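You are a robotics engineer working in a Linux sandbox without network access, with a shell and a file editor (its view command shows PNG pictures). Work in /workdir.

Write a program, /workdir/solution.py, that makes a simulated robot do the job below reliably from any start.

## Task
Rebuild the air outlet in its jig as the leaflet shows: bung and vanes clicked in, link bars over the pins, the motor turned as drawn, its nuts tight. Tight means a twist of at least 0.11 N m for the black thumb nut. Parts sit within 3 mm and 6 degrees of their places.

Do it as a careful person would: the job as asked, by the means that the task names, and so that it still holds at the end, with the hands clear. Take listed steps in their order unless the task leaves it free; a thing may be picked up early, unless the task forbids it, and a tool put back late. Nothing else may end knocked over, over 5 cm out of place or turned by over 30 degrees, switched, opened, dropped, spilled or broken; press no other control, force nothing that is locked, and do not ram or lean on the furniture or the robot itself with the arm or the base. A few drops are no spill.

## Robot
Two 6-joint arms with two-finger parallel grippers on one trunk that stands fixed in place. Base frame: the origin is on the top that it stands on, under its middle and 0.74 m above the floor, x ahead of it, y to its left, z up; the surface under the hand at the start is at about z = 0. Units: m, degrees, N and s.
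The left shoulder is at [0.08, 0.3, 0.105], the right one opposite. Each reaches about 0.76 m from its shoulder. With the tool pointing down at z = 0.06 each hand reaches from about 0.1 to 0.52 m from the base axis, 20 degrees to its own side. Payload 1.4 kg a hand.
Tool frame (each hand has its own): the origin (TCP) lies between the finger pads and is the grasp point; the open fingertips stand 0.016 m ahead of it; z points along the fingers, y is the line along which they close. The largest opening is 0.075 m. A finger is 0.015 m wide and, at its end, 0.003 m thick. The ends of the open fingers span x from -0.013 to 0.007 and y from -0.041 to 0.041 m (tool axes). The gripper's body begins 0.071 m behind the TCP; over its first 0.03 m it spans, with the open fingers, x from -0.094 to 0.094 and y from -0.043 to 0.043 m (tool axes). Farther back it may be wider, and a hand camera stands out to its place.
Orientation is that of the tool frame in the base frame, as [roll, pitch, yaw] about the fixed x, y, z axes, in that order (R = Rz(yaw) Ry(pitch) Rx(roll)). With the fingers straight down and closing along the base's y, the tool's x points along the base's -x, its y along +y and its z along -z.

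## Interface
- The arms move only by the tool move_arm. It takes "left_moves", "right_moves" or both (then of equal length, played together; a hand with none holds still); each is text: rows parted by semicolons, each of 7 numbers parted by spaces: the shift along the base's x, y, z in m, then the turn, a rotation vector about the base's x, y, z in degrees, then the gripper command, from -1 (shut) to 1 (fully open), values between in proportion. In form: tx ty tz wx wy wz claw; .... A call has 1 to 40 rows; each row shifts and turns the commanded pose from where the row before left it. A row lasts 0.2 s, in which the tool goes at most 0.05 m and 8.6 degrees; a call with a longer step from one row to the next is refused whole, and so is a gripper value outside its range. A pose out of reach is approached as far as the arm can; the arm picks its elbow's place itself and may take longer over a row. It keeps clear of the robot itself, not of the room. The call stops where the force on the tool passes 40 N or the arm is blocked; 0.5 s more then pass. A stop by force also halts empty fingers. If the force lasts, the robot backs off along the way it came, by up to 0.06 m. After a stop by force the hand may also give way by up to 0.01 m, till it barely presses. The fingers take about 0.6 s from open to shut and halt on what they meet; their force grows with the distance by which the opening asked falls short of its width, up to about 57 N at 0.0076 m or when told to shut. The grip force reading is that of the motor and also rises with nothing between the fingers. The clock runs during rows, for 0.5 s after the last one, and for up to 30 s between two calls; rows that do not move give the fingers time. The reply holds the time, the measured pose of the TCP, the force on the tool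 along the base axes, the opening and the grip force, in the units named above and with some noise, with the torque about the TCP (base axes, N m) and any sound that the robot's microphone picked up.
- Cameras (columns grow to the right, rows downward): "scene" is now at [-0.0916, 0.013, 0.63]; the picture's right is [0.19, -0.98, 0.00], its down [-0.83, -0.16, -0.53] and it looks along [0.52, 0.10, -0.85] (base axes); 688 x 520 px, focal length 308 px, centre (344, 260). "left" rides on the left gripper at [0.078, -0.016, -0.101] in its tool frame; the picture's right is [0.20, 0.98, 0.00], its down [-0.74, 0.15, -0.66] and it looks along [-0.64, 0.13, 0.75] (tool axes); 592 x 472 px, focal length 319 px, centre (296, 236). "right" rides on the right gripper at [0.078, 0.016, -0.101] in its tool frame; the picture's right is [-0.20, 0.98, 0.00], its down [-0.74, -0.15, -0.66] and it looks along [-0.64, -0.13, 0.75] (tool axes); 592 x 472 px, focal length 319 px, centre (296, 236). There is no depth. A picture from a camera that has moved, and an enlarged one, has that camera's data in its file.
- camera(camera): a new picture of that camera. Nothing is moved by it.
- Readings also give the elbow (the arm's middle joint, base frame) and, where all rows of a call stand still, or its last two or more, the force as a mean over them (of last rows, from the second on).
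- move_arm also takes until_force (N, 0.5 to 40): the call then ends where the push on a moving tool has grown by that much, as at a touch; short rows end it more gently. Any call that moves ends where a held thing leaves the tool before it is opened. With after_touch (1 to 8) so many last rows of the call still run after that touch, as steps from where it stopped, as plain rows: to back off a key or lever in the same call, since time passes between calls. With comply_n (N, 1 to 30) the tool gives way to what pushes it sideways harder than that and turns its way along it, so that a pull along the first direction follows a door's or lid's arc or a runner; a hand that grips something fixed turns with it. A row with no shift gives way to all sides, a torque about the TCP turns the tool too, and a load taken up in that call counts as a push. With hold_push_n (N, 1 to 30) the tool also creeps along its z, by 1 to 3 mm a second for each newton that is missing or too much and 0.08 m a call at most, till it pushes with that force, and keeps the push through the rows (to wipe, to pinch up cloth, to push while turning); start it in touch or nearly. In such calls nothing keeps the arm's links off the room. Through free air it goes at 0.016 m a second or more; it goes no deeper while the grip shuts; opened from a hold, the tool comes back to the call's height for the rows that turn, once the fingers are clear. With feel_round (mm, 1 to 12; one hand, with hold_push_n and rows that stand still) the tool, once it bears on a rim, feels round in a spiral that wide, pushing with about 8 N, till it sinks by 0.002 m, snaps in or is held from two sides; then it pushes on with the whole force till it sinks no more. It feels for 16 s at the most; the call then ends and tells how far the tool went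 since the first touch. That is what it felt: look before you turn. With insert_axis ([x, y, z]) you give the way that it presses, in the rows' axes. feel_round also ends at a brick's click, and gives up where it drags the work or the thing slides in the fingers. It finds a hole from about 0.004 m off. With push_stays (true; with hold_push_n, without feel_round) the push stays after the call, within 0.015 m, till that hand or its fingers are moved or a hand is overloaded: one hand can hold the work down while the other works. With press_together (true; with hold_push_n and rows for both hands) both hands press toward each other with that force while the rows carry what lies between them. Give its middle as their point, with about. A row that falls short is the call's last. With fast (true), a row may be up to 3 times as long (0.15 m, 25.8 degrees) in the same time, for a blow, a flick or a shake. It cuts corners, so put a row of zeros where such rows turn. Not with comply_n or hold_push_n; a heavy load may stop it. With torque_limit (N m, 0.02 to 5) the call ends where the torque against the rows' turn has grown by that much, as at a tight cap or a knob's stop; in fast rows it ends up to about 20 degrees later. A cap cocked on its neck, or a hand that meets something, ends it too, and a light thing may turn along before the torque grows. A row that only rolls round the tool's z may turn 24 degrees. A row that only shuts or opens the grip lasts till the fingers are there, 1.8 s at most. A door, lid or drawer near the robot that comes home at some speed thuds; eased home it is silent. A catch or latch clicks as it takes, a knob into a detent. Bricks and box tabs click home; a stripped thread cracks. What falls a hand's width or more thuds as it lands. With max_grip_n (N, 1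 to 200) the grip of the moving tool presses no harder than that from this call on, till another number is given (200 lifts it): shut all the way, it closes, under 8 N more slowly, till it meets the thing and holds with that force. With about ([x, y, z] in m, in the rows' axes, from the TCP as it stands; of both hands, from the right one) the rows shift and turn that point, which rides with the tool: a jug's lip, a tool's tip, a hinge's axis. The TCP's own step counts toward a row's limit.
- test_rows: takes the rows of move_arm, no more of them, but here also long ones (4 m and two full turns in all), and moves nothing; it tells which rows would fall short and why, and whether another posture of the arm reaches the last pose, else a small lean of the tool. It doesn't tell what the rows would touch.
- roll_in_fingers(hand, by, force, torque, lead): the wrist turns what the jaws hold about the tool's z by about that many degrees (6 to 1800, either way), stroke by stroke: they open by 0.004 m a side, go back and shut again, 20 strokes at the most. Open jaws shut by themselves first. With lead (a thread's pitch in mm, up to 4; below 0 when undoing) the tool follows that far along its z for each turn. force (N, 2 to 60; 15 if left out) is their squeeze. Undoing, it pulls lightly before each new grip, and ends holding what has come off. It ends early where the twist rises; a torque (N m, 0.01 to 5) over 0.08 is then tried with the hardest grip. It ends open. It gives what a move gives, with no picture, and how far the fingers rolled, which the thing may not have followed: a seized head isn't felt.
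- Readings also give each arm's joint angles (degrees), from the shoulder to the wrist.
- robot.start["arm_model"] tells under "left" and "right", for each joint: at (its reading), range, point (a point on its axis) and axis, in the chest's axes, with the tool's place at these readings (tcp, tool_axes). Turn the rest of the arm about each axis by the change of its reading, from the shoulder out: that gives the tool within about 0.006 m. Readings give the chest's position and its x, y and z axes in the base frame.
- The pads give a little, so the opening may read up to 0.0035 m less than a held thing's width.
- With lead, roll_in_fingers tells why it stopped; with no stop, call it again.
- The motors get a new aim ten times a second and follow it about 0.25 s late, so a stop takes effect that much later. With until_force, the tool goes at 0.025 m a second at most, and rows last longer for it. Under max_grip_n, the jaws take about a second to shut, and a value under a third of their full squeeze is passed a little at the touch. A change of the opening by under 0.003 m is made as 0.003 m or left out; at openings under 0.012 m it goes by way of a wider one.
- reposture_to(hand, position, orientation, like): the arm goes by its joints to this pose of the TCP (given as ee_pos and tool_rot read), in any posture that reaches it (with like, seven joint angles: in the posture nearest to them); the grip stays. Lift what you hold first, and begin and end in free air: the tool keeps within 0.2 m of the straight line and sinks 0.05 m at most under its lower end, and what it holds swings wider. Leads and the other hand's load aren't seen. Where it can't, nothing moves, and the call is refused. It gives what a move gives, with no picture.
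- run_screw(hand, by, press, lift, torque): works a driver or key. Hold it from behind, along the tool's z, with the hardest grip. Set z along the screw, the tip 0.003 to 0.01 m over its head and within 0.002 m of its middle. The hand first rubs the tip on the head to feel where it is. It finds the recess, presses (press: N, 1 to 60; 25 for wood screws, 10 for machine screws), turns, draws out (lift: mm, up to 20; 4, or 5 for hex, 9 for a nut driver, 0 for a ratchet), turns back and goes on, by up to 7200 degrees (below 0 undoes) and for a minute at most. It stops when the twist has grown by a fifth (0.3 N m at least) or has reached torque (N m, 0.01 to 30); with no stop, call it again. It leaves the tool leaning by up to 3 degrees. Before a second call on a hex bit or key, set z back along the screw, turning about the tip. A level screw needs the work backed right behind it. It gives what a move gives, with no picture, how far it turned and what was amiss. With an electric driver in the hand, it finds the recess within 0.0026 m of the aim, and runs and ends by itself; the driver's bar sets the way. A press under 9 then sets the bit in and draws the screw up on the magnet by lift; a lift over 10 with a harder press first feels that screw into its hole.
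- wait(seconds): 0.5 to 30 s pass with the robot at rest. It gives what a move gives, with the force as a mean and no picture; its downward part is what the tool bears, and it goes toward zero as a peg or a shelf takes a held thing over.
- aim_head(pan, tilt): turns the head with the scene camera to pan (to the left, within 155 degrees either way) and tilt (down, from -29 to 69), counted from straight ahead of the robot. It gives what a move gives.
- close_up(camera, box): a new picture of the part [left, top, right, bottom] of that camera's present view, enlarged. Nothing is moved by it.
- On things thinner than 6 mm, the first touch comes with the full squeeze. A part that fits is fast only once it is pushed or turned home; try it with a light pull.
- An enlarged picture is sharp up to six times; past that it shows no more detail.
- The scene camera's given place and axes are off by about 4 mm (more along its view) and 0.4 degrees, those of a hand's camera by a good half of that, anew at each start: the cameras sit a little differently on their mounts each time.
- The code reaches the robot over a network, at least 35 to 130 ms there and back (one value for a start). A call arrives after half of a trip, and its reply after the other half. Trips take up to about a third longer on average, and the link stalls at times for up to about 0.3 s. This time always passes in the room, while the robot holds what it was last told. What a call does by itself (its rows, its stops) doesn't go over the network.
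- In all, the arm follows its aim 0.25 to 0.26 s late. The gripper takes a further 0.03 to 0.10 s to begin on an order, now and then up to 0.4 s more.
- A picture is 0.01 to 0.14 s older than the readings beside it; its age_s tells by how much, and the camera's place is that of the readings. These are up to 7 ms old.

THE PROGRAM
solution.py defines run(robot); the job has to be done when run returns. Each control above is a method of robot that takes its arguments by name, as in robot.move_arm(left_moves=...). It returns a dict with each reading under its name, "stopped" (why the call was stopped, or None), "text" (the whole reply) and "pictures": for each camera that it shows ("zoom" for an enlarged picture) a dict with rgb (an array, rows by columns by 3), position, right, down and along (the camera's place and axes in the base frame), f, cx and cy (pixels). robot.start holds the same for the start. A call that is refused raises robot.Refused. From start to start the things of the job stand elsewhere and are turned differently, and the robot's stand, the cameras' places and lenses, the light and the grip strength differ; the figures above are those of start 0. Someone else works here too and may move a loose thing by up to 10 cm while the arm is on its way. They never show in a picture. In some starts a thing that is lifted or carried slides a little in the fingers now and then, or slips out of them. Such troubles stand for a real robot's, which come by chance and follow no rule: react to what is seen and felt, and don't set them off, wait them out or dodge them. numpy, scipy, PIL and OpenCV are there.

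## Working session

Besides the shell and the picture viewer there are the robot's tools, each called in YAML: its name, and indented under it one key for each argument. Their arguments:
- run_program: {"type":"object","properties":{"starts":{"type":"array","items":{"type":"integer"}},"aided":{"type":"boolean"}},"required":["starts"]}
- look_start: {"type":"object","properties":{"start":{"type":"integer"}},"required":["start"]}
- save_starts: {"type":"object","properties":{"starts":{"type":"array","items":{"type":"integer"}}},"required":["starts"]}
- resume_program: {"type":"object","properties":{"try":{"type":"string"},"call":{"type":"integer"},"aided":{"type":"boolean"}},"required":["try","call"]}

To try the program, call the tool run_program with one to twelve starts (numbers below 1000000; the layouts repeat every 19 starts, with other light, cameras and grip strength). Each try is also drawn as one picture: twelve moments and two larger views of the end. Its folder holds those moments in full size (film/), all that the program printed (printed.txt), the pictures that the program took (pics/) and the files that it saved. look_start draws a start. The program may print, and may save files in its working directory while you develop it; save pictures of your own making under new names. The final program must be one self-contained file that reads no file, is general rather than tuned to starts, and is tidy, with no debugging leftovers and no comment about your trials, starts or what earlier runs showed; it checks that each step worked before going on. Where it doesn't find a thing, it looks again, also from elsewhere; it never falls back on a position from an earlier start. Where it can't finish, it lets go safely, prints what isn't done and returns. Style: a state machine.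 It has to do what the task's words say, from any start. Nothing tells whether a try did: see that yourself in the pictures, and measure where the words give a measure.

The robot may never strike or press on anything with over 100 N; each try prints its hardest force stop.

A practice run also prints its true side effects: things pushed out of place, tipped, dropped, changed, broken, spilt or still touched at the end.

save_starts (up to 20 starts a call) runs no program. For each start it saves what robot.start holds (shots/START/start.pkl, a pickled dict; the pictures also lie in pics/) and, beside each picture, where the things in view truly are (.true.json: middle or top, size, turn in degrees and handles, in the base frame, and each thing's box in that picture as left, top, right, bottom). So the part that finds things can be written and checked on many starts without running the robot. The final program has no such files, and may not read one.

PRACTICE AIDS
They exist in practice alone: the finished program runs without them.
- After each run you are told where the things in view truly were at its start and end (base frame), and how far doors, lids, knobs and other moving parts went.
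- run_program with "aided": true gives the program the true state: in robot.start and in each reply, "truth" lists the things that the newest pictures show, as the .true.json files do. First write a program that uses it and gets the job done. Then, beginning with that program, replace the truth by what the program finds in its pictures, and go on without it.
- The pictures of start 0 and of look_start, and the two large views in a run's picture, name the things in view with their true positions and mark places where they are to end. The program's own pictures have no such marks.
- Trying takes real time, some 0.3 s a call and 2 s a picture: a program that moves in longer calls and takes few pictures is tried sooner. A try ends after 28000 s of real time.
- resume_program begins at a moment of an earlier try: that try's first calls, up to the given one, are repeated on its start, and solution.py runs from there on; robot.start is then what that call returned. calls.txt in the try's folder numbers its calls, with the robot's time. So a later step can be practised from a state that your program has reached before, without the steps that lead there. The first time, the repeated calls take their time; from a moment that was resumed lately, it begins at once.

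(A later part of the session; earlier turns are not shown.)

```bash
cd /workdir; cat src/j_job.py
```

```text
# -------------------------------------------------------------------------- the job

class Hold:
    """A part between the pads.  They centre and square it; in their plane it may shift and turn."""

    def __init__(self, arm, grasp, thing):
        self.arm, self.grasp, self.thing = arm, grasp, thing
        self.pads = inv(grasp.pose) @ grasp.pads
        free = self.freedoms()
        away = as_six(inv(arm.tool() @ self.pads) @ thing.pose @ grasp.pads)
        self.pose = self.pads @ offset(free @ np.linalg.lstsq(free, away, rcond=None)[0]) @ inv(grasp.pads)

    def freedoms(self):
        """The motions that the pads allow, in their axes: up, level, a tilt, and a spin of what is round."""
        up = unit(self.arm.tool()[2, :3] * (1, 0, 1))
        spin = self.grasp.pads[2, :3] * (not self.grasp.flat and not self.thing.kind.round)
        return block_diag(np.c_[up, np.cross(EY, up)], np.c_[EY, spin])

    def doubt(self, up, level, tilt):
        """Covariance in the part's axes of such motions (mm, degrees)."""
        free = self.freedoms() * (up * MM, level * MM, tilt * DEG, max(tilt, 2) * DEG)
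        change = adjoint(inv(self.pose) @ self.pads)
        return change @ (free @ free.T + spread(0.1, 0.4, 0.1, 0.7, 0.1, 0.7)) @ change.T

    def placed(self):
        return self.arm.tool() @ self.pose

    def firm(self):
        return self.arm.gap > 0.45 * self.grasp.width

    def balls(self):
        points = apply(self.pose, self.thing.kind.dots)
        return np.c_[points, np.full(len(points), 2 * MM)]


class Step:
    """One line of the leaflet, and how far it has got."""

    def __init__(self, name, kind, seat):
        self.name, self.kind, self.seat = name, kind, seat
        self.thing, self.done = None, False
        self.setbacks = self.effort = 0
        self.twists, self.drags = [], [0.05]


class State(Enum):
    SURVEY = auto()
    CHOOSE = auto()
    FIND = auto()
    PLAN = auto()
    PICK = auto()
    SET_DOWN = auto()
    HAND_OVER = auto()
    INSERT = auto()
    FEEL = auto()
    PRESS = auto()
    RELEASE = auto()
    CHECK = auto()
    REACH_NUT = auto()
    WIND = auto()
    CHECK_NUT = auto()
    RECOVER = auto()
    FINISH = auto()
    DONE = auto()


class Job:
    """The state machine.  Each state is the method of its name, which returns the next state."""

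    PARK = np.array([0, -25, 95, 70, 90, 0]) * DEG
    MOST_SETBACKS, MOST_STATES = 8, 110
    SPIRAL = 2.2 * MM * np.array([(0, 0), (0, 1), (1, 1), (1, 0), (1, -1), (0, -1), (-1, -1), (-1, 0), (-1, 1), (0, 0),
                                  (1, 0), (2, 0.5), (2, -0.5), (1, 0), (-1, 0), (-2, -0.5), (-2, 0.5), (-1, 0), (0, 0)])
    SLIDES = (1, 1, 1.5), (5, 1.5, 4), (8, 6, 12)
    NUT_GRASP, NUT_OPENING = hand((0, 0, 29 * MM)), 42 * MM
    NUT_SQUEEZE, TIGHT = 45, 0.2

    def __init__(self, robot):
        self.robot = robot
        self.arms = [Arm(robot, side) for side in ("left", "right")]
        self.eyes = {arm: Eye(robot, arm.side, arm) for arm in self.arms}
        self.scene = Eye(robot, "scene")
        self.world = World()
        self.scout = Scout(self.world, self.arms)
        self.steps = [Step(*step) for step in LEAFLET_STEPS]
        self.step, self.arm = self.steps[0], self.arms[0]
        self.move = None
        self.views = {arm: [] for arm in self.arms}

    def run(self):
        state = State.SURVEY
        while state is not State.DONE:
            self.step.effort += 1
            if self.step.effort > self.MOST_STATES or self.step.setbacks >= self.MOST_SETBACKS:
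                state = State.FINISH
            try:
                state = getattr(self, state.name.lower())()
            except (Setback, self.robot.Refused) as trouble:
                print("%s, %s: %s" % (self.step.name, state.name.lower(), trouble))
                self.step.setbacks += 1
                self.arm.mishaps.append(self.arm.true_angles())
                state = State.RECOVER

    # -- getting about

    @property
    def eye(self):
        return self.eyes[self.arm]

    @property
    def hold(self):
        return self.arm.hold

    @property
    def seat(self):
        return self.world.frame @ self.step.seat

    def other(self, arm):
        return self.arms[arm is self.arms[0]]

    def space(self, arm, without=(), parked=True, caution=1.0):
        other = self.other(arm)
        return Space(self.world, arm, other, self.PARK if parked else other.true_angles(), without, caution)

    def travel(self, posture):
        """Takes the working arm, with what it holds, to a posture.  If it is hemmed in, it goes back as it came."""
        arm, hold = self.arm, self.hold
        space = self.space(arm, [hold.thing] if hold else [], parked=False)
        while (way := space.route(posture, arm.gap, hold.balls() if hold else Space.NO_LOAD)) is None:
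            if not arm.trail:
                raise Setback("the %s arm finds no clear way" % arm.side)
            arm.travel([arm.true_angles(), arm.trail.pop()])
        arm.travel(way)
        arm.trail = list(way[1:][-2:])
        if hold and not hold.firm():
            raise Setback("the part has slipped out")

    def back_off(self):
        """Draws the empty hand back along its fingers or, failing that, upward."""
        tool = self.arm.tool()
        for goal in (tool @ shift(z=-0.03), shift(z=0.03) @ tool):
            with suppress(Setback, self.robot.Refused):
                self.arm.steer(goal, 8 * MM, free=False)
                return

    def use(self, arm, alone=True):
        """Makes an arm the working one.  If it is to work alone, the other gets out of its way."""
        if arm is not self.arm:
            if alone and np.abs(self.arm.true_angles() - self.PARK).max() > 6 * DEG:
                self.travel(self.PARK)
            arm.take(self.arm.reply)
            arm.reset_aim()
            self.arm = arm

    def best_view(self, arm, points, weights):
        """The new viewpoint from which an arm sees the most of some points, and how much that is."""
        eye, q = self.eyes[arm], self.space(arm).viewpoints()
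        cameras = arm.chain.tool(q) @ eye.mount
        seen = (points - cameras[:, None, :3, 3]) @ cameras[:, :3, :3]
        pixels = eye.whole.project(seen)
        shown = eye.whole.shows(pixels, 10) & (eye.whole.sample(pixels, eye.whole.covered)[..., 0] == 0)
        worth = (shown * sharpness(seen, eye.whole.f)) @ weights
        for before in self.views[arm]:
            worth *= 1 - np.exp(-np.sum((q - before) ** 2, 1) / (45 * DEG) ** 2)
        return worth.max(), q[worth.argmax()]

    def look_over(self, arms, points, weights=None):
        """Looks at some points from the best new viewpoint of any of some arms.  Tells whether the frame shows."""
        views = [(*self.best_view(arm, points, np.ones(len(points)) if weights is None else weights), arm)
                 for arm in arms]
        _, posture, arm = max(views, key=lambda view: view[0] * (1 + (view[2] is self.arm)))
        self.use(arm)
        self.views[arm].append(posture)
        self.travel(posture)
        return self.scout.survey(self.eye)

    def search(self, found, most):
        """Looks at ever new parts of the table till something is found."""
        world = self.world
        for _ in range(most):
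            if found():
                break
            cells = world.inside(world.CELLS, 0.03)
            self.look_over(self.arms, world.CELLS[cells], world.interest[cells])
        return found()

    # -- the states

    def survey(self):
        """Finds the frame, learns both arms' errors from it, and finds the other things."""
        world = self.world
        self.scout.survey(self.scene)
        for arm in self.arms:
            self.use(arm)
            self.travel(self.PARK)
            self.eye.find_mount()
        self.scout.survey(self.scene)
        if not self.search(lambda: world.frame is not None, 8):
            raise Setback("the frame is not found")
        marks = apply(world.frame, spots((0,), np.linspace(-225, 225, 16), DECK)[0])
        for arm in self.arms:
            framed = (self.look_over([arm], marks) for _ in range(7))
            if not all(any(framed) for _ in range(4)):
                raise Setback("the %s camera does not find the frame" % arm.side)
        self.search(lambda: not world.lost(), 10)
        return State.CHOOSE

    def choose(self):
        """Takes up the first step that isn't done, with the leftmost part of its kind that isn't put off."""
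        steps = [step for step in self.steps if not step.done]
        if not steps:
            return State.FINISH
        step = self.step = steps[0]
        if not step.thing:
            for arm in self.arms:
                arm.mishaps.clear()
            taken = [other.thing for other in self.steps]
            step.thing = max((thing for thing in self.world.things if thing.kind is step.kind and thing not in taken),
                             key=lambda thing: (not thing.put_off, -1 if thing.pose is None else thing.pose[1, 3]))
        return State.PLAN

    def find(self):
        """Looks for the part where it may be, then everywhere, and at last in its seat."""
        world, thing = self.world, self.step.thing
        self.views = {arm: [] for arm in self.arms}
        self.scout.survey(self.eye)
        if self.search(lambda: thing.pose is not None, 6):
            return State.PLAN
        world.interest[:], thing.strayed = 1, True
        self.scout.survey(self.scene)
        if self.search(lambda: thing.pose is not None, 12):
            return State.PLAN
        if not thing.board:
            self.look_over(self.arms, self.seat[None, :3, 3])
            thing.pose = self.seat
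            if self.scout.check(self.eye, thing, 0.04, 2, 2, 4, 3, 3, 3):
                return State.PLAN
            thing.pose = None
        raise Setback("it is not found")

    def plan(self):
        """Chooses the next carry, for the hand that holds the part or for either."""
        thing = self.step.thing
        if self.other(self.arm).hold:
            thing.pose = self.other(self.arm).hold.placed()
            self.use(self.other(self.arm))
        hold = self.hold
        if thing.pose is None:
            return State.FIND
        if thing.fitted:
            return State.REACH_NUT if self.step.twists else State.CHECK
        for caution in (1, 0.4, -0.2, -1):
            spaces = [self.space(arm, [thing], caution=caution) for arm in self.arms]
            if move := plan_move(self.world, spaces, thing, self.seat, hold):
                self.move = move
                break
        else:
            if thing.strayed and not (hold or thing.put_off):
                thing.put_off, self.step.thing = True, None
            elif not hold:
                self.world.forget(thing.board or thing, thing.middle)
            raise Setback("no hand can bring it to its place")
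        if hold:
            return self.delivery()
        thing.pose = thing.pose @ self.move.taken
        return State.PICK

    def delivery(self):
        return State.INSERT if self.move.final else State.HAND_OVER if self.move.taker else State.SET_DOWN

    def pick(self):
        thing, grasp, arm = self.step.thing, self.move.grasp, self.move.arm
        planned = thing.pose
        self.use(arm)
        self.travel(arm.postures(standoff(planned @ grasp.pose)))
        arm.grip(grasp.opening)
        if not self.scout.check(self.eye, thing, 0.03, 7, 7, 4, 3, 3, 7, flip=True):
            return self.miss()
        if not close_to(thing.pose, planned, 8 * MM, 8 * DEG):
            return State.PLAN
        arm.steer(thing.pose @ grasp.pose @ shift(z=-0.016), 0.01)
        if not self.scout.check(self.eye, thing, 0.018, 1.5, 1.5, 1.5, 1, 1, 2):
            arm.steer(standoff(thing.pose @ grasp.pose), 0.01)
            return self.miss()
        self.seize(grasp)
        if self.move.final and thing.kind.sits(thing.pose, self.seat, 4.5 * MM, 6 * DEG):
            return State.PRESS
        arm.steer(shift(z=0.02) @ arm.tool(), free=False)
        return self.delivery()

    def seize(self, grasp):
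        """Brings the open hand round the part, shuts it, and checks that it has the part as planned."""
        arm, thing = self.arm, self.step.thing
        arm.approach(thing.pose @ grasp.pose, 0.012 * arm.tool()[:3, 2], 1.8 * MM, 2 * DEG)
        if not close_to(arm.tool(), thing.pose @ grasp.pose, 3.5 * MM, 4 * DEG):
            raise Setback("the hand does not get round it")
        if grasp.by_touch:
            arm.press(thing.pose @ grasp.pose, -5 * EZ)
        arm.grip(0)
        if arm.gap < 0.45 * grasp.width:
            thing.board = None
            self.world.forget(thing, thing.middle)
            raise Setback("the fingers shut on nothing")
        if not -3.5 * MM < arm.gap - grasp.width < 1.5 * MM:
            raise Setback("the fingers shut to %.1f mm" % (arm.gap / MM))
        arm.hold, thing.board, arm.clicked = Hold(arm, grasp, thing), None, False

    def miss(self):
        """The part is not where it was: it has to be looked for."""
        thing = self.step.thing
        print("%s: it is not where it was" % self.step.name)
        self.step.setbacks += 0.5
        thing.fitted = False
        self.world.forget(thing.board or thing, thing.middle)
        return State.FIND

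    def look_at_load(self, *doubts):
        """Takes a picture of the held part and what is under it, and notes how it lies in the hand.

        The doubts are tried in turn; one that is wider counts only if it gives a better fit.
        """
        hold, eye = self.hold, self.eye
        kind = hold.thing.kind
        picture = eye.look(kind.around(hold.placed(), max(0.015, 0.05 - kind.size / 2)))
        whole = picture.cover
        picture.cover += kind.model.shape.mute().at(inv(eye.mount) @ hold.pose)
        framed = self.scout.take_bearings(eye, picture, [hold.thing])
        picture.cover = whole
        fits = [locate(kind.model, picture, inv(eye.mount) @ hold.pose, hold.doubt(*doubt)) for doubt in doubts]
        fit = fits[np.argmax([fit.support + 0.5 * fit.colour - 0.045 * k for k, fit in enumerate(fits)])]
        if fit.support > 0.5:
            hold.pose = eye.mount @ fit.pose
        return framed

    def set_down(self):
        arm, hold, put = self.arm, self.hold, self.move.put
        self.travel(arm.postures(shift(z=0.025) @ put @ inv(hold.pose)))
        self.look_at_load(*self.SLIDES)
        arm.steer(put @ inv(hold.pose), 4 * MM, free=False)
        arm.press(put @ inv(hold.pose), -3 * EZ)
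        return State.RELEASE

    def hand_over(self):
        """Holds the part out for the other hand, and lets go once that has it."""
        giver, hold, (taker, grasp) = self.arm, self.hold, self.move.taker
        self.travel(giver.postures(self.move.put @ inv(hold.pose)))
        self.look_at_load(*self.SLIDES)
        hold.thing.pose = hold.placed()
        self.use(taker, alone=False)
        self.travel(taker.postures(hold.thing.pose @ grasp.pose @ shift(z=-0.05)))
        taker.grip(grasp.opening)
        taker.steer(hold.thing.pose @ grasp.pose @ shift(z=-0.028))
        self.scout.check(self.eye, hold.thing, 0.02, 3, 3, 3, 2, 2, 2)
        self.seize(grasp)
        giver.hold = None
        self.use(giver, alone=False)
        giver.grip(hold.grasp.opening)
        self.back_off()
        return State.PLAN

    def height(self):
        """How far the held part is over its seat."""
        return self.hold.placed()[2, 3] - self.move.put[2, 3]

    def aside(self):
        """How far the held part is beside its seat."""
        return np.linalg.norm((self.hold.placed() - self.move.put)[:2, 3])

    def insert(self):
        """Brings the part over its seat, lines it up by sight, and lowers it."""
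        arm, hold, put, entry = self.arm, self.hold, self.move.put, self.step.kind.entry
        self.travel(arm.postures(shift(z=entry + 0.014) @ put @ inv(hold.pose)))
        self.look_at_load(*self.SLIDES)
        over = shift(z=entry + 0.004) @ put
        arm.steer(over @ inv(hold.pose))
        if not self.look_at_load((0.7, 0.7, 1), (5, 1.5, 4)) and not self.scout.take_bearings(
                self.eye, self.eye.look(), [hold.thing]):
            raise Setback("the frame is not seen")
        arm.approach(over @ inv(hold.pose), -0.009 * EZ, np.array([1, 0.9, 4]) * MM, 1.2 * DEG, 2)
        arm.steer(shift(z=0.002) @ put @ inv(hold.pose), 3 * MM, free=False)
        arm.press(arm.tool(), -4 * EZ, put[:3, 3])
        return State.FEEL if self.height() > 0.5 * entry else State.PRESS

    def feel(self):
        """Slides the part about on the rim that it stands on, till it sinks."""
        arm, hold, put = self.arm, self.hold, self.move.put
        rim = self.height()
        for point in self.SPIRAL[:10 if self.step.kind is NUTS else None]:
            goal = shift(*point, self.height()) @ put
            force = 2 * unit((goal - hold.placed())[:3, 3]) - 5 * EZ
            arm.steer(goal @ inv(hold.pose), 1.2 * MM, free=False, rest=1,
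                      give=arm.give(arm.true_angles(), force, goal[:3, 3]))
            rim = max(rim, self.height())
            if self.height() < rim - 3.5 * MM:
                break
        return State.PRESS

    def press(self):
        """Pushes the part home, harder and harder; if it stays high, it is lifted for a new try."""
        arm, hold, kind = self.arm, self.hold, self.step.kind
        home = arm.tool()
        for force in range(5, kind.push + 1, 4):
            if arm.clicked or (not kind.clicks and self.height() < 0.5 * MM):
                break
            home[2, 3] = arm.tool()[2, 3] - np.clip(self.height(), None, 3 * MM)
            try:
                arm.press(home, -force * EZ, self.move.put[:3, 3])
            except Stopped:
                break
        for _ in range(1 if self.height() < 2.5 * MM else 2):
            home[2, 3] = arm.tool()[2, 3] - min(self.height(), 0)
            arm.press(home, np.zeros(3))
        if not hold.firm():
            raise Setback("the part has slipped out")
        touch, aside = self.height(), self.aside()
        if (touch > 2.5 * MM or aside > 6 * MM) and not (kind.clicks and arm.clicked):
            arm.steer(shift(z=kind.entry + 0.005 - min(touch, 0)) @ arm.tool(), free=False)
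            hold.pose = inv(arm.tool()) @ shift(z=min(kind.entry - touch, 0)) @ hold.placed()
            raise Setback("it stands %.0f mm over its seat and %.0f mm beside it" % (touch / MM, aside / MM))
        if kind.clicks and not arm.clicked:
            print("%s: no click was heard" % self.step.name)
        hold.thing.fitted = True
        return State.RELEASE

    def release(self):
        hold, self.arm.hold = self.hold, None
        hold.thing.pose = self.move.put
        self.arm.grip(hold.grasp.opening)
        self.back_off()
        return State.PLAN

    def check(self):
        """Looks whether the part sits where it should; if that isn't plain, also from elsewhere."""
        step, thing, seat = self.step, self.step.thing, self.move.put
        clicked, seen = step.kind.clicks and self.arm.clicked, False
        leeway = np.array([3, 3, 5.5 if step.kind is NUTS else 3]) * MM
        for margin, elsewhere in ((0.025, False), (0.07, False), (0.04, True)):
            if elsewhere:
                self.look_over([self.arm], seat[None, :3, 3])
            if self.scout.check(self.eye, thing, margin, 1, 1, 2, 1.5, 1.5, 1.5):
                seen = True
                if step.kind.sits(thing.pose, seat, leeway, 6 * DEG):
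                    break
        else:
            if clicked:
                print("%s: it clicked in, but the pictures do not bear that out" % step.name)
            elif seen:
                thing.fitted = False
                raise Setback("it does not sit in its place")
            elif step.kind is not NUTS:
                return self.miss()
        if step.kind is NUTS:
            return State.REACH_NUT
        thing.pose, thing.fast, step.done = seat, step.kind.clicks, True
        return State.CHOOSE

    def nut_tools(self, angles, rise=0.0):
        """Tool poses round the nut, turned so far from the arm's line to it."""
        x, y, z = self.seat[:3, 3]
        bearing = np.arctan2(y - self.arm.chain.points[0, 1], x - self.arm.chain.points[0, 0])
        return flat_pose(x, y, z + rise, bearing + np.asarray(angles) * DEG) @ self.NUT_GRASP

    def swing(self, start, end, sink=0.0, **options):
        angles = np.linspace(start, end, int(abs(end - start) / 7.5) + 2)[1:]
        self.arm.follow(self.arm.postures(self.nut_tools(angles, -sink)), **options)

    def reach_nut(self):
        """Brings the nearer hand down round the nut, wound up for a stroke."""
        self.use(min(self.arms, key=lambda arm: np.linalg.norm(arm.chain.points[0] - self.seat[:3, 3])))
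        arm = self.arm
        self.travel(arm.postures(self.nut_tools(90, 0.03)))
        arm.grip(self.NUT_OPENING)
        self.scout.take_bearings(self.eye, self.eye.look())
        arm.approach(self.nut_tools(90, 0.016), -0.012 * EZ, 3.5 * MM, 3 * DEG)
        arm.steer(self.nut_tools(90), free=False)
        return State.WIND

    def wind(self):
        """Gives the nut a stroke: half a turn, or a short one once it resists.

        It is tight when, in two of three strokes, the twist less the wrist's own drag was well over what is asked.
        """
        arm, step = self.arm, self.step
        arm.grip(0, max_grip_n=self.NUT_SQUEEZE if len(step.twists) < 18 else 200)
        if arm.gap < 8 * MM:
            step.twists, step.thing.fitted = [], False
        if abs(arm.gap - 17 * MM) > 2.5 * MM:
            raise Setback("the fingers shut to %.1f mm" % (arm.gap / MM))
        end = 45 if step.twists and step.twists[-1] > self.TIGHT / 2 else -90
        try:
            self.swing(90, end, 1.5 * MM, free=False, rest=1, torque_limit=self.TIGHT)
            step.twists.append(arm.torque[2] - np.median(step.drags))
        except Stopped:
            rolled_off = arm.gap < 8 * MM
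            step.twists.append(self.TIGHT * (0.9 if rolled_off else 1))
        arm.grip(self.NUT_OPENING, max_grip_n=200)
        if sum(twist >= self.TIGHT for twist in step.twists[-3:]) >= 2:
            return State.CHECK_NUT
        self.swing(wrap(yaw_of(arm.tool()) - yaw_of(self.nut_tools(0))) / DEG, 90)
        step.drags.append(-arm.torque[2])
        return State.WIND

    def check_nut(self):
        """Looks whether the nut resists because it is down, not because it jams on the way."""
        nut = self.step.thing
        self.back_off()
        nut.pose = down = shift(z=-THREAD * MM) @ self.seat
        self.scout.take_bearings(self.eye, self.eye.look())
        if self.scout.check(self.eye, nut, 0.05, 0.5, 0.5, 2, 0.7, 0.7, 0.1) and nut.pose[2, 3] > down[2, 3] + 2.7 * MM:
            self.step.twists = [0] * len(self.step.twists)
            raise Setback("it stands %.1f mm high" % ((nut.pose - down)[2, 3] / MM))
        nut.pose, self.step.done = down, True
        return State.CHOOSE

    def recover(self):
        """Gets the hand free after a setback, and goes on from what is known."""
        arm, hold = self.arm, self.hold
        if hold:
            there = self.aside() < 0.012 and not self.move.taker
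            if hold.firm():
                return State.PRESS if there and self.move.final and self.height() < 3 * MM else State.PLAN
            arm.hold, hold.thing.pose, hold.thing.strayed = None, self.move.put, True
            if not there:
                self.world.forget(hold.thing, hold.placed()[:3, 3])
        with suppress(Setback, self.robot.Refused):
            if arm.claw == -1:
                arm.grip(arm.gap + 0.02, max_grip_n=200)
        if arm.tool()[2, 3] < 0.085 or self.other(arm).hold:
            self.back_off()
        return State.CHOOSE if self.world.frame is not None else State.SURVEY

    def let_go(self):
        """Lowers what the hand holds till it rests on something, and opens the hand."""
        arm, hold, self.arm.hold = self.arm, self.hold, None
        if hold:
            low = apply(hold.placed(), hold.thing.kind.corners)[:, 2].min()
            with suppress(Setback, self.robot.Refused):
                arm.steer(shift(z=-low) @ arm.tool(), free=False, until_force=6)
            hold.thing.pose = hold.placed()
        self.recover()

    def finish(self):
        """Lets go, takes the hands away and tells what isn't done."""
        for arm in self.arm, self.other(self.arm):
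            try:
                self.use(arm, alone=False)
                self.let_go()
                self.travel(self.PARK)
            except (Setback, self.robot.Refused) as trouble:
                print("the %s arm is not parked: %s" % (arm.side, trouble))
        left = [step.name for step in self.steps if not step.done]
        print("Not done: " + ", ".join(left) if left else "The outlet is rebuilt.")
        return State.DONE


def run(robot):
    Job(robot).run()
```

```bash
cd /workdir; cat src/a_head.py src/f_kinds.py src/g_world.py
```

```text
"""Rebuilds the air conditioner outlet in its jig: bung, vanes, link bars, motor, nuts.

Parts are found in the pictures by fitting the outlines of small 3-D models.  The hand
cameras see the held part and the outlet frame together, and the arms are steered by
the difference between the two, with their joint friction made up for.  Units: m, rad.
"""
from contextlib import suppress
from enum import Enum, auto
from itertools import product

import cv2
import numpy as np
from scipy import ndimage
from scipy.linalg import block_diag
from scipy.sparse.csgraph import dijkstra
from scipy.spatial import ConvexHull
from scipy.spatial.transform import Rotation

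MM = 1e-3
DEG = np.pi / 180
EX, EY, EZ = np.eye(3)
OPEN = 75 * MM
RANDOM = np.random.default_rng(0)


# ---------------------------------------------------------------------------- poses

def rot(vector):
    """Rotation matrix of a rotation vector."""
    return cv2.Rodrigues(np.array(vector, float))[0]


def rotvec(matrix):
    return Rotation.from_matrix(matrix[:3, :3]).as_rotvec()


def square(matrix):
    """The rotation nearest to a matrix of rounded numbers."""
    return Rotation.from_matrix(np.array(matrix, float)).as_matrix()


def unit(v):
    v = np.asarray(v, float)
    return v / (np.linalg.norm(v, axis=-1, keepdims=True) + 1e-12)


def wrap(angle):
    return (angle + np.pi) % (2 * np.pi) - np.pi


def pose(position=(0, 0, 0), rotation=None):
    t = np.eye(4)
    t[:3, 3] = position
    if rotation is not None:
        t[:3, :3] = rotation
    return t


def shift(x=0.0, y=0.0, z=0.0):
    return pose((x, y, z))


def turn(axis, angle):
    return pose(rotation=rot(np.asarray(axis) * angle))


def flat_pose(x, y, z, yaw):
    """The pose, or poses, of a thing that is only turned about the vertical."""
    x, y, z, yaw = np.broadcast_arrays(x, y, z, yaw)
    c, s, o = np.cos(yaw), np.sin(yaw), np.zeros(x.shape)
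    return np.stack([c, -s, o, x, s, c, o, y, o, o, o + 1, z, o, o, o, o + 1], -1).reshape(x.shape + (4, 4))


def yaw_of(t):
    return np.arctan2(t[1, 0], t[0, 0])


def inv(t):
    return pose(-t[:3, :3].T @ t[:3, 3], t[:3, :3].T)


def apply(t, points):
    return np.asarray(points, float) @ t[:3, :3].T + t[:3, 3]


def offset(six):
    """Pose of a shift and a rotation vector."""
    return pose(six[:3], rot(six[3:]))


def as_six(t):
    return np.r_[t[:3, 3], rotvec(t)]


def close_to(a, b, distance, angle):
    """Whether two poses differ by less than a distance along each axis and an angle."""
    return np.all(np.abs(a[:3, 3] - b[:3, 3]) < distance) and np.linalg.norm(rotvec(inv(a) @ b)) < angle


def adjoint(t):
    """Turns a small shift and turn, given in the axes t, into the same motion in those t stands in."""
    r = t[:3, :3]
    return np.block([[r, np.cross(t[:3, 3], r.T).T], [0 * r, r]])


def spread(*values, of=None):
    """Covariance of three errors in mm and three in degrees.

    They are along and about a thing's own axes or, given its pose, the axes it stands in.
    """
    axes = np.kron(np.eye(2), np.eye(3) if of is None else of[:3, :3])
    return axes.T @ np.diag(np.square(np.multiply(values, [MM, MM, MM, DEG, DEG, DEG]))) @ axes


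# ----------------------------------------------------- kinds of things, ways to hold them

def hand(point, yaw=0.0, tilt=0.0):
    """A tool pose that points down, but for a tilt ahead about the line along which it closes."""
    return pose(point, rot(EZ * yaw) @ rot(-EY * tilt) @ np.diag([-1.0, 1.0, -1.0]))


class Grasp:
    """The pads meet at a point of the part, some depth ahead of the TCP (mm, degrees).

    Where that leaves only the very tips, the hand goes down by touch before it shuts.
    """

    def __init__(self, point, depth, yaw, tilt, width, cost, turned=0 * EX, flat=True, opening=None):
        self.width, self.cost, self.flat, self.by_touch = width * MM, cost, flat, depth > 14
        self.pads = pose(np.multiply(point, MM)) @ turn(turned, DEG) @ hand((0, 0, 0), yaw * DEG, tilt * DEG)
        self.pose = self.pads @ shift(z=-depth * MM)
        self.opening = (opening or np.clip(width + 18, 34, 66)) * MM

    def spares(self, shape):
        """Whether the shut fingers keep off a shape of the part."""
        balls = finger_balls(self.width)
        return shape.distance(apply(self.pose, balls[:, :3]), balls[:, 3]).min() > 1 * MM


class Kind:
    """What is known beforehand of a kind of thing.

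    downs: the ways in which it can lie, the usual one first.  turns: how many turns about
    its z look alike.  entry: how far over its seat it first meets the work.  push: the most
    that it is pushed home with (N).  plain: the share of its outline that a good view shows.
    askew: by how many degrees it may seem to lean when it lies flat.  glimpse: the share of
    it that has to be in view if the match is a striking one.
    """

    def __init__(self, name, model, count, downs=(-EZ,), turns=1, grasps=(), entry=0.0, push=0, clicks=False,
                 plain=0.76, askew=6, glimpse=1.0):
        self.name, self.model, self.count, self.push, self.clicks = name, model, count, push, clicks
        self.plain, self.askew, self.glimpse = plain, askew * DEG, glimpse
        self.grasps, self.entry, self.round = list(grasps), entry * MM, turns > 2
        self.symmetries = flat_pose(0, 0, 0, np.arange(turns) * 2 * np.pi / turns)
        corners = model.shape.triangles.reshape(-1, 3)
        self.corners = corners[ConvexHull(corners).vertices]
        self.dots = np.r_[dots(model.shape, 50)[0], self.corners[::len(self.corners) // 16 + 1]]
        self.middle, self.size = (corners.min(0) + corners.max(0)) / 2, np.ptp(corners, axis=0).max()
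        self.rests = []
        for down in unit(downs):
            axis = EY if abs(down[2]) > 0.99 else unit(np.cross(down, -EZ))
            rest = turn(axis, np.arccos(-down[2]))
            self.rests.append(shift(*-apply(rest, self.middle)[:2], -apply(rest, self.corners)[:, 2].min()) @ rest)

    def squared(self, placed):
        """The pose of a round thing spun till its y is level."""
        return placed @ turn(EZ, np.arctan2(placed[2, 1], placed[2, 0])) if self.round else placed

    def sits(self, placed, seat, distance, angle):
        """Whether a pose is near a seat, in any of the turns that look alike."""
        if self.round:
            placed = placed @ turn(EZ, -yaw_of(inv(seat) @ placed))
        return any(close_to(placed @ alike, seat, distance, angle) for alike in self.symmetries)

    def laid(self, placed):
        """The pose turned into one of the ways to lie, if it is nearly in one."""
        for rest in self.rests:
            up = self.squared(placed)[:3, :3] @ rest[2, :3]
            if up[2] > np.cos(self.askew):
                middle = apply(placed, self.middle)
                return pose(middle, rot(np.cross(up, EZ))) @ pose(-middle) @ placed
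        return placed

    def doubt(self, placed, *values):
        """Covariance in own axes of errors of the middle along and about the base's axes (mm, degrees)."""
        change = adjoint(pose(self.middle))
        return change @ spread(*values, of=placed) @ change.T

    def around(self, placed, margin):
        """Points that enclose the thing with a margin."""
        ways = np.r_[np.eye(3), -np.eye(3)]
        return (apply(placed, self.corners)[:, None] + margin * ways).reshape(-1, 3)


def loaded_rack(holders):
    vanes = [("black|grey", 2, dots(join(BLADE.at(t) for t in holders), 60))] if holders else []
    return Model(RACK.shape + join(VANE_BODY.at(t) for t in holders), *RACK.patches, *vanes)


def fallen_vane_grasps():
    """A fallen vane is taken across its blade, by its tongue, or by its faces from whichever side is up."""
    for t in TILTS:
        for yaw in (90, -90):
            if abs(t) <= 120:
                yield Grasp((-4, 0, 31), 17 if abs(t) >= 60 else 9, yaw, t, 56, 9, flat=False)
            if 60 <= abs(t) <= 120:
                yield Grasp((-12.4, 0, 31.1), 17, yaw, t, 49.7, 12, -68 * EY, flat=False, opening=62)
            if (grasp := Grasp((0, 0, -8), 12.5, yaw, t, 16.5, 8, flat=False)).spares(VANE_BODY):
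                yield grasp
        for yaw, aside in product((0, 180), (-10, -5, 0, 5, 10)):
            point = apply(hand((-4.5, 0, 28), yaw * DEG, t * DEG), (aside, 0, -17 + abs(aside) / 6))
            grasp = Grasp(point, 7, yaw, t, 3.2, 5 + abs(aside) / 10, opening=20)
            if grasp.spares(FLANGE + TONGUE + box(14.5, 21.3, -7, 7, 36.5, 40.5)) and min(point[::2] - (4, 38)) < 0:
                yield grasp


TILTS = list(range(-180, 180, 15))
FRAMES = Kind("frame", FRAME, 1)
LEAFLETS = Kind("leaflet", LEAFLET, 1)
RACKS = Kind("vane board", loaded_rack(HOLDERS), 2, glimpse=0.25)
RAIL_BOARDS = Kind("link board", RAILS, 1, turns=2, glimpse=0.25)
TRAYS = Kind("motor board", TRAY, 1, glimpse=0.25)
BUNGS = Kind("bung", BUNG, 1, (-EZ, (-4, 0, 1), (-2, 0, -1), EZ), 24,
             [Grasp((0, 0, 21 + 2 * abs(np.sin(t * DEG))), 11, 0, t, 16, abs(t - 7.5) / 30, flat=False) for t in TILTS],
             10.6, 33, True)
VANES = Kind("vane", VANE, 8, ((0, 14, 1), (0, -14, 1)), 1,
             [Grasp((-4, 0, 39), 7, yaw, t, 3.2, abs(t - 12) / 25 + yaw / 180)
              for yaw in (0, 180) for t in range(-20, 51, 5)] + list(fallen_vane_grasps()),
             10.4, 29, True, plain=0.68, glimpse=0.5)
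BARS = Kind("link bar", BAR, 2, (-EZ,), 2,
            [Grasp((0, y, 5.5 + abs(t) / 25), 12, -90, t, 12, abs(t - 5) / 30 + abs(y - 3) / 25)
             for y in (3, -35, 41) for t in range(-25, 46, 10)], 14, 13, plain=0.92, askew=20)
MOTORS = Kind("motor", MOTOR, 1, (-EZ, EZ), 1,
              [Grasp((0, -2.9, 19.5), 11, yaw, t, 40.7, abs(t) / 30) for yaw in (0, 180) for t in range(-24, 41, 8)]
              + [grasp for yaw in range(0, 360, 12) for t in range(-24, 41, 8)
                 if (grasp := Grasp((0, 0, 19.5), 11, yaw, t, 35, 1 + abs(t) / 30, flat=False)).spares(PLUG + EARS)],
              14.2, 9, plain=0.6)
NUTS = Kind("nut", NUT, 2, (-EX, EZ, -EZ), 24,
            [Grasp((0, 0, 18.5), 11, 0, t, 18, 0, flat=False) for t in TILTS + [-48, -51, -54, -67, 132, 129, 126, 113]]
            + [Grasp((0, 0, 11.5), 11, 0, t, 23, 2, roll * EX) for roll in (90, -90) for t in (0, 7.5)], 9.3, 5)
BOARD_KINDS = (RACKS, RAIL_BOARDS, TRAYS)
KINDS = (FRAMES, LEAFLETS, *BOARD_KINDS, BARS, MOTORS, BUNGS, NUTS, VANES)

# The leaflet's steps, in their order: what goes where in the frame's axes.
# A nut is put on where its thread begins, and wound down from there.
THREAD = 3.5
LEAFLET_STEPS = (
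    [("drain bung", BUNGS, shift(*np.r_[DRAIN, DECK - 10.6] * MM))]
    + [("vane %d" % (k + 1), VANES, shift(0, y * MM, DECK * MM)) for k, y in enumerate(SLOTS)]
    + [("link bar %d" % (k + 1), BARS, shift(PIN * MM, np.mean(SLOTS[4 * k:4 * k + 4]) * MM, (DECK + 40) * MM))
       for k in (0, 1)]
    + [("motor", MOTORS, shift(*np.r_[WELL, DECK - 11] * MM))]
    + [("nut %d" % (k + 1), NUTS, shift(x * MM, WELL[1] * MM, (DECK + EAR - 11 + THREAD) * MM))
       for k, x in enumerate(STUDS)])

# ------------------------------------------------------------------------ the world

class Thing:
    """Something on the table; its pose is None while it isn't known.

    A vane that still stands on its board knows that board and its holder there.
    What has strayed may lie in any way; if it is hemmed in, it is put off till its like are gone.
    """

    def __init__(self, kind, board=None, holder=None):
        self.kind, self.board, self.holder = kind, board, holder
        self.pose = None
        self.fitted = self.fast = self.strayed = self.put_off = False

    @property
    def middle(self):
        return apply(self.pose, self.kind.middle)

    def shape(self):
        return (RACK if self.kind is RACKS else self.kind.model).shape.at(self.pose)


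class World:
    """The things of the job, and a map of the table in cells."""

    CELL = 0.02
    XS, YS = np.arange(0.02, 0.85, CELL), np.arange(-0.96, 0.97, CELL)
    CELLS = np.stack([*np.meshgrid(XS, YS, indexing="ij"), np.zeros((len(XS), len(YS)))], -1)
    LEVELS = np.array([0, 5, 8, 17, DECK]) * MM

    def __init__(self):
        self.things = [Thing(kind) for kind in KINDS if kind is not VANES for _ in range(kind.count)]
        self.things += [Thing(VANES, board, holder) for board in self.lost(RACKS) for holder in HOLDERS]
        self.table, self.bare = np.zeros((2,) + self.CELLS.shape[:2], bool)
        self.interest = np.ones(self.table.shape)

    def known(self, *kinds):
        return [thing for thing in self.things if thing.kind in (kinds or KINDS) and thing.pose is not None]

    def lost(self, *kinds):
        return [thing for thing in self.things if thing.kind in (kinds or KINDS) and thing.pose is None
                and not thing.board]

    @property
    def frame(self):
        return self.things[0].pose

    def clicked_in(self):
        return [thing for thing in self.things if thing.fast]

    def model(self, thing):
        """What a thing looks like: the frame with what is fast in it, a board with the vanes still on it."""
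        if thing.kind is FRAMES and self.clicked_in():
            parts = join(part.shape() for part in self.clicked_in()).at(inv(thing.pose))
            return Model(FRAME.shape + parts, *FRAME.patches)
        if thing.kind is RACKS:
            return loaded_rack([vane.holder for vane in self.things if vane.board is thing])
        return FALLEN_VANE if thing.kind is VANES and thing.strayed and not thing.fitted else thing.kind.model

    def shapes(self, without=(), near=None, within=0.2):
        """The known things as obstacles; given a point, only those round it."""
        return join(thing.shape().mute() for thing in self.known() if thing not in without and (
            near is None or np.linalg.norm(thing.middle - near) < within + thing.kind.size / 2))

    def move(self, thing, placed):
        """Gives a thing its pose, or None, and with a board the vanes on it."""
        thing.pose = placed
        for vane in self.things:
            if vane.board is thing:
                vane.pose = None if placed is None else placed @ vane.holder

    def twin_at(self, thing, placed):
        """Whether another thing of the same kind is known to be at a pose."""
        kind = thing.kind
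        apart = 0.012 if kind is VANES else min(0.025 + 0.1 * kind.size, 0.035)
        return any(np.linalg.norm(other.middle - apply(placed, kind.middle)) < apart
                   for other in self.known(kind) if other is not thing)

    def admit(self, thing, placed):
        """Puts a thing where it was seen, unless another stands there.  Parts within a board were misjudged."""
        kind = thing.kind
        shape = kind.model.shape.at(placed)
        if self.twin_at(thing, placed):
            return False
        rivals = [other for other in self.known() if not other.board
                  and min(shape.distance(apply(other.pose, other.kind.dots)).min(),
                          other.shape().distance(apply(placed, kind.dots)).min()) < -3 * MM]
        if kind.grasps and rivals:
            return False
        for other in rivals:
            if not other.fitted and other.kind is not FRAMES:
                self.move(other, None)
        self.move(thing, placed)
        return True

    def forget(self, thing, round_):
        """Notes that a thing is not where it was, and must be somewhere round a point."""
        self.move(thing, None)
        thing.strayed = True
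        self.interest = 0.02 + np.exp(-0.5 * np.sum((self.CELLS - round_)[..., :2] ** 2, 2) / 0.1 ** 2)

    def settle(self, kind, placed, eye):
        """Moves a pose along the line of sight till it rests on what is under it."""
        placed = kind.laid(kind.squared(placed))
        way = apply(placed, kind.middle) - eye
        low = apply(placed, kind.corners)[:, 2].min()
        ground = join(thing.shape() for thing in self.known(FRAMES, *BOARD_KINDS))
        for height in sorted(self.LEVELS, key=lambda z: abs(z - low)) if kind.grasps else [0]:
            moved = pose(way * (height - low) / way[2]) @ placed
            gap = ground.distance(apply(moved, kind.dots)).min()
            if not kind.grasps or (gap > -2 * MM and (height == 0 or gap < 2 * MM)):
                return moved
        return placed

    def walls(self):
        """How far the table is known to reach: ahead, to the right and to the left."""
        xs, ys = (values[self.table.sum(axis) >= 5] for axis, values in ((1, self.XS), (0, self.YS)))
        return xs.max(initial=0.66), ys.min(initial=-0.46), ys.max(initial=0.46)

    def inside(self, points, margin=0.08):
        """Which points lie on the table, or so little beyond what is known of it."""
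        far, right, left = self.walls()
        x, y = points[..., 0], points[..., 1]
        return (x > 0.01) & (x < far + margin) & (y > right - margin) & (y < left + margin)

    def note_table(self, picture):
        """Notes which cells a picture shows, and which of them as bare table."""
        seen = apply(inv(picture.pose), self.CELLS)
        pixels = picture.project(seen)
        shown = picture.shows(pixels, 3) & (picture.sample(pixels, picture.covered)[..., 0] == 0)
        shown &= np.linalg.norm(seen, axis=2) < picture.f / 250
        table = shown & (picture.sample(pixels, picture.colour("table", 1))[..., 0] > 0.7)
        self.table |= table
        self.bare = np.where(shown, table, self.bare)
        self.interest *= 1 - 0.9 * shown * sharpness(seen, picture.f)

    def free_spots(self, without):
        """Middles of bare patches of the table, with the room round each."""
        points = self.CELLS + (0, 0, 0.004)
        gone = without.shape().distance(points) < 0.015
        room = np.minimum(ndimage.distance_transform_edt(np.pad(self.bare | gone, 1))[1:-1, 1:-1] * self.CELL,
                          self.shapes([without]).distance(points, most=0.12))
        return self.CELLS[room > 0.055], room[room > 0.055]


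def sharpness(seen, f):
    """How well a camera makes out small things at some points in its axes, from 0 to 1."""
    return np.minimum(1, (f / 850 / np.linalg.norm(seen, axis=-1)) ** 3)
```

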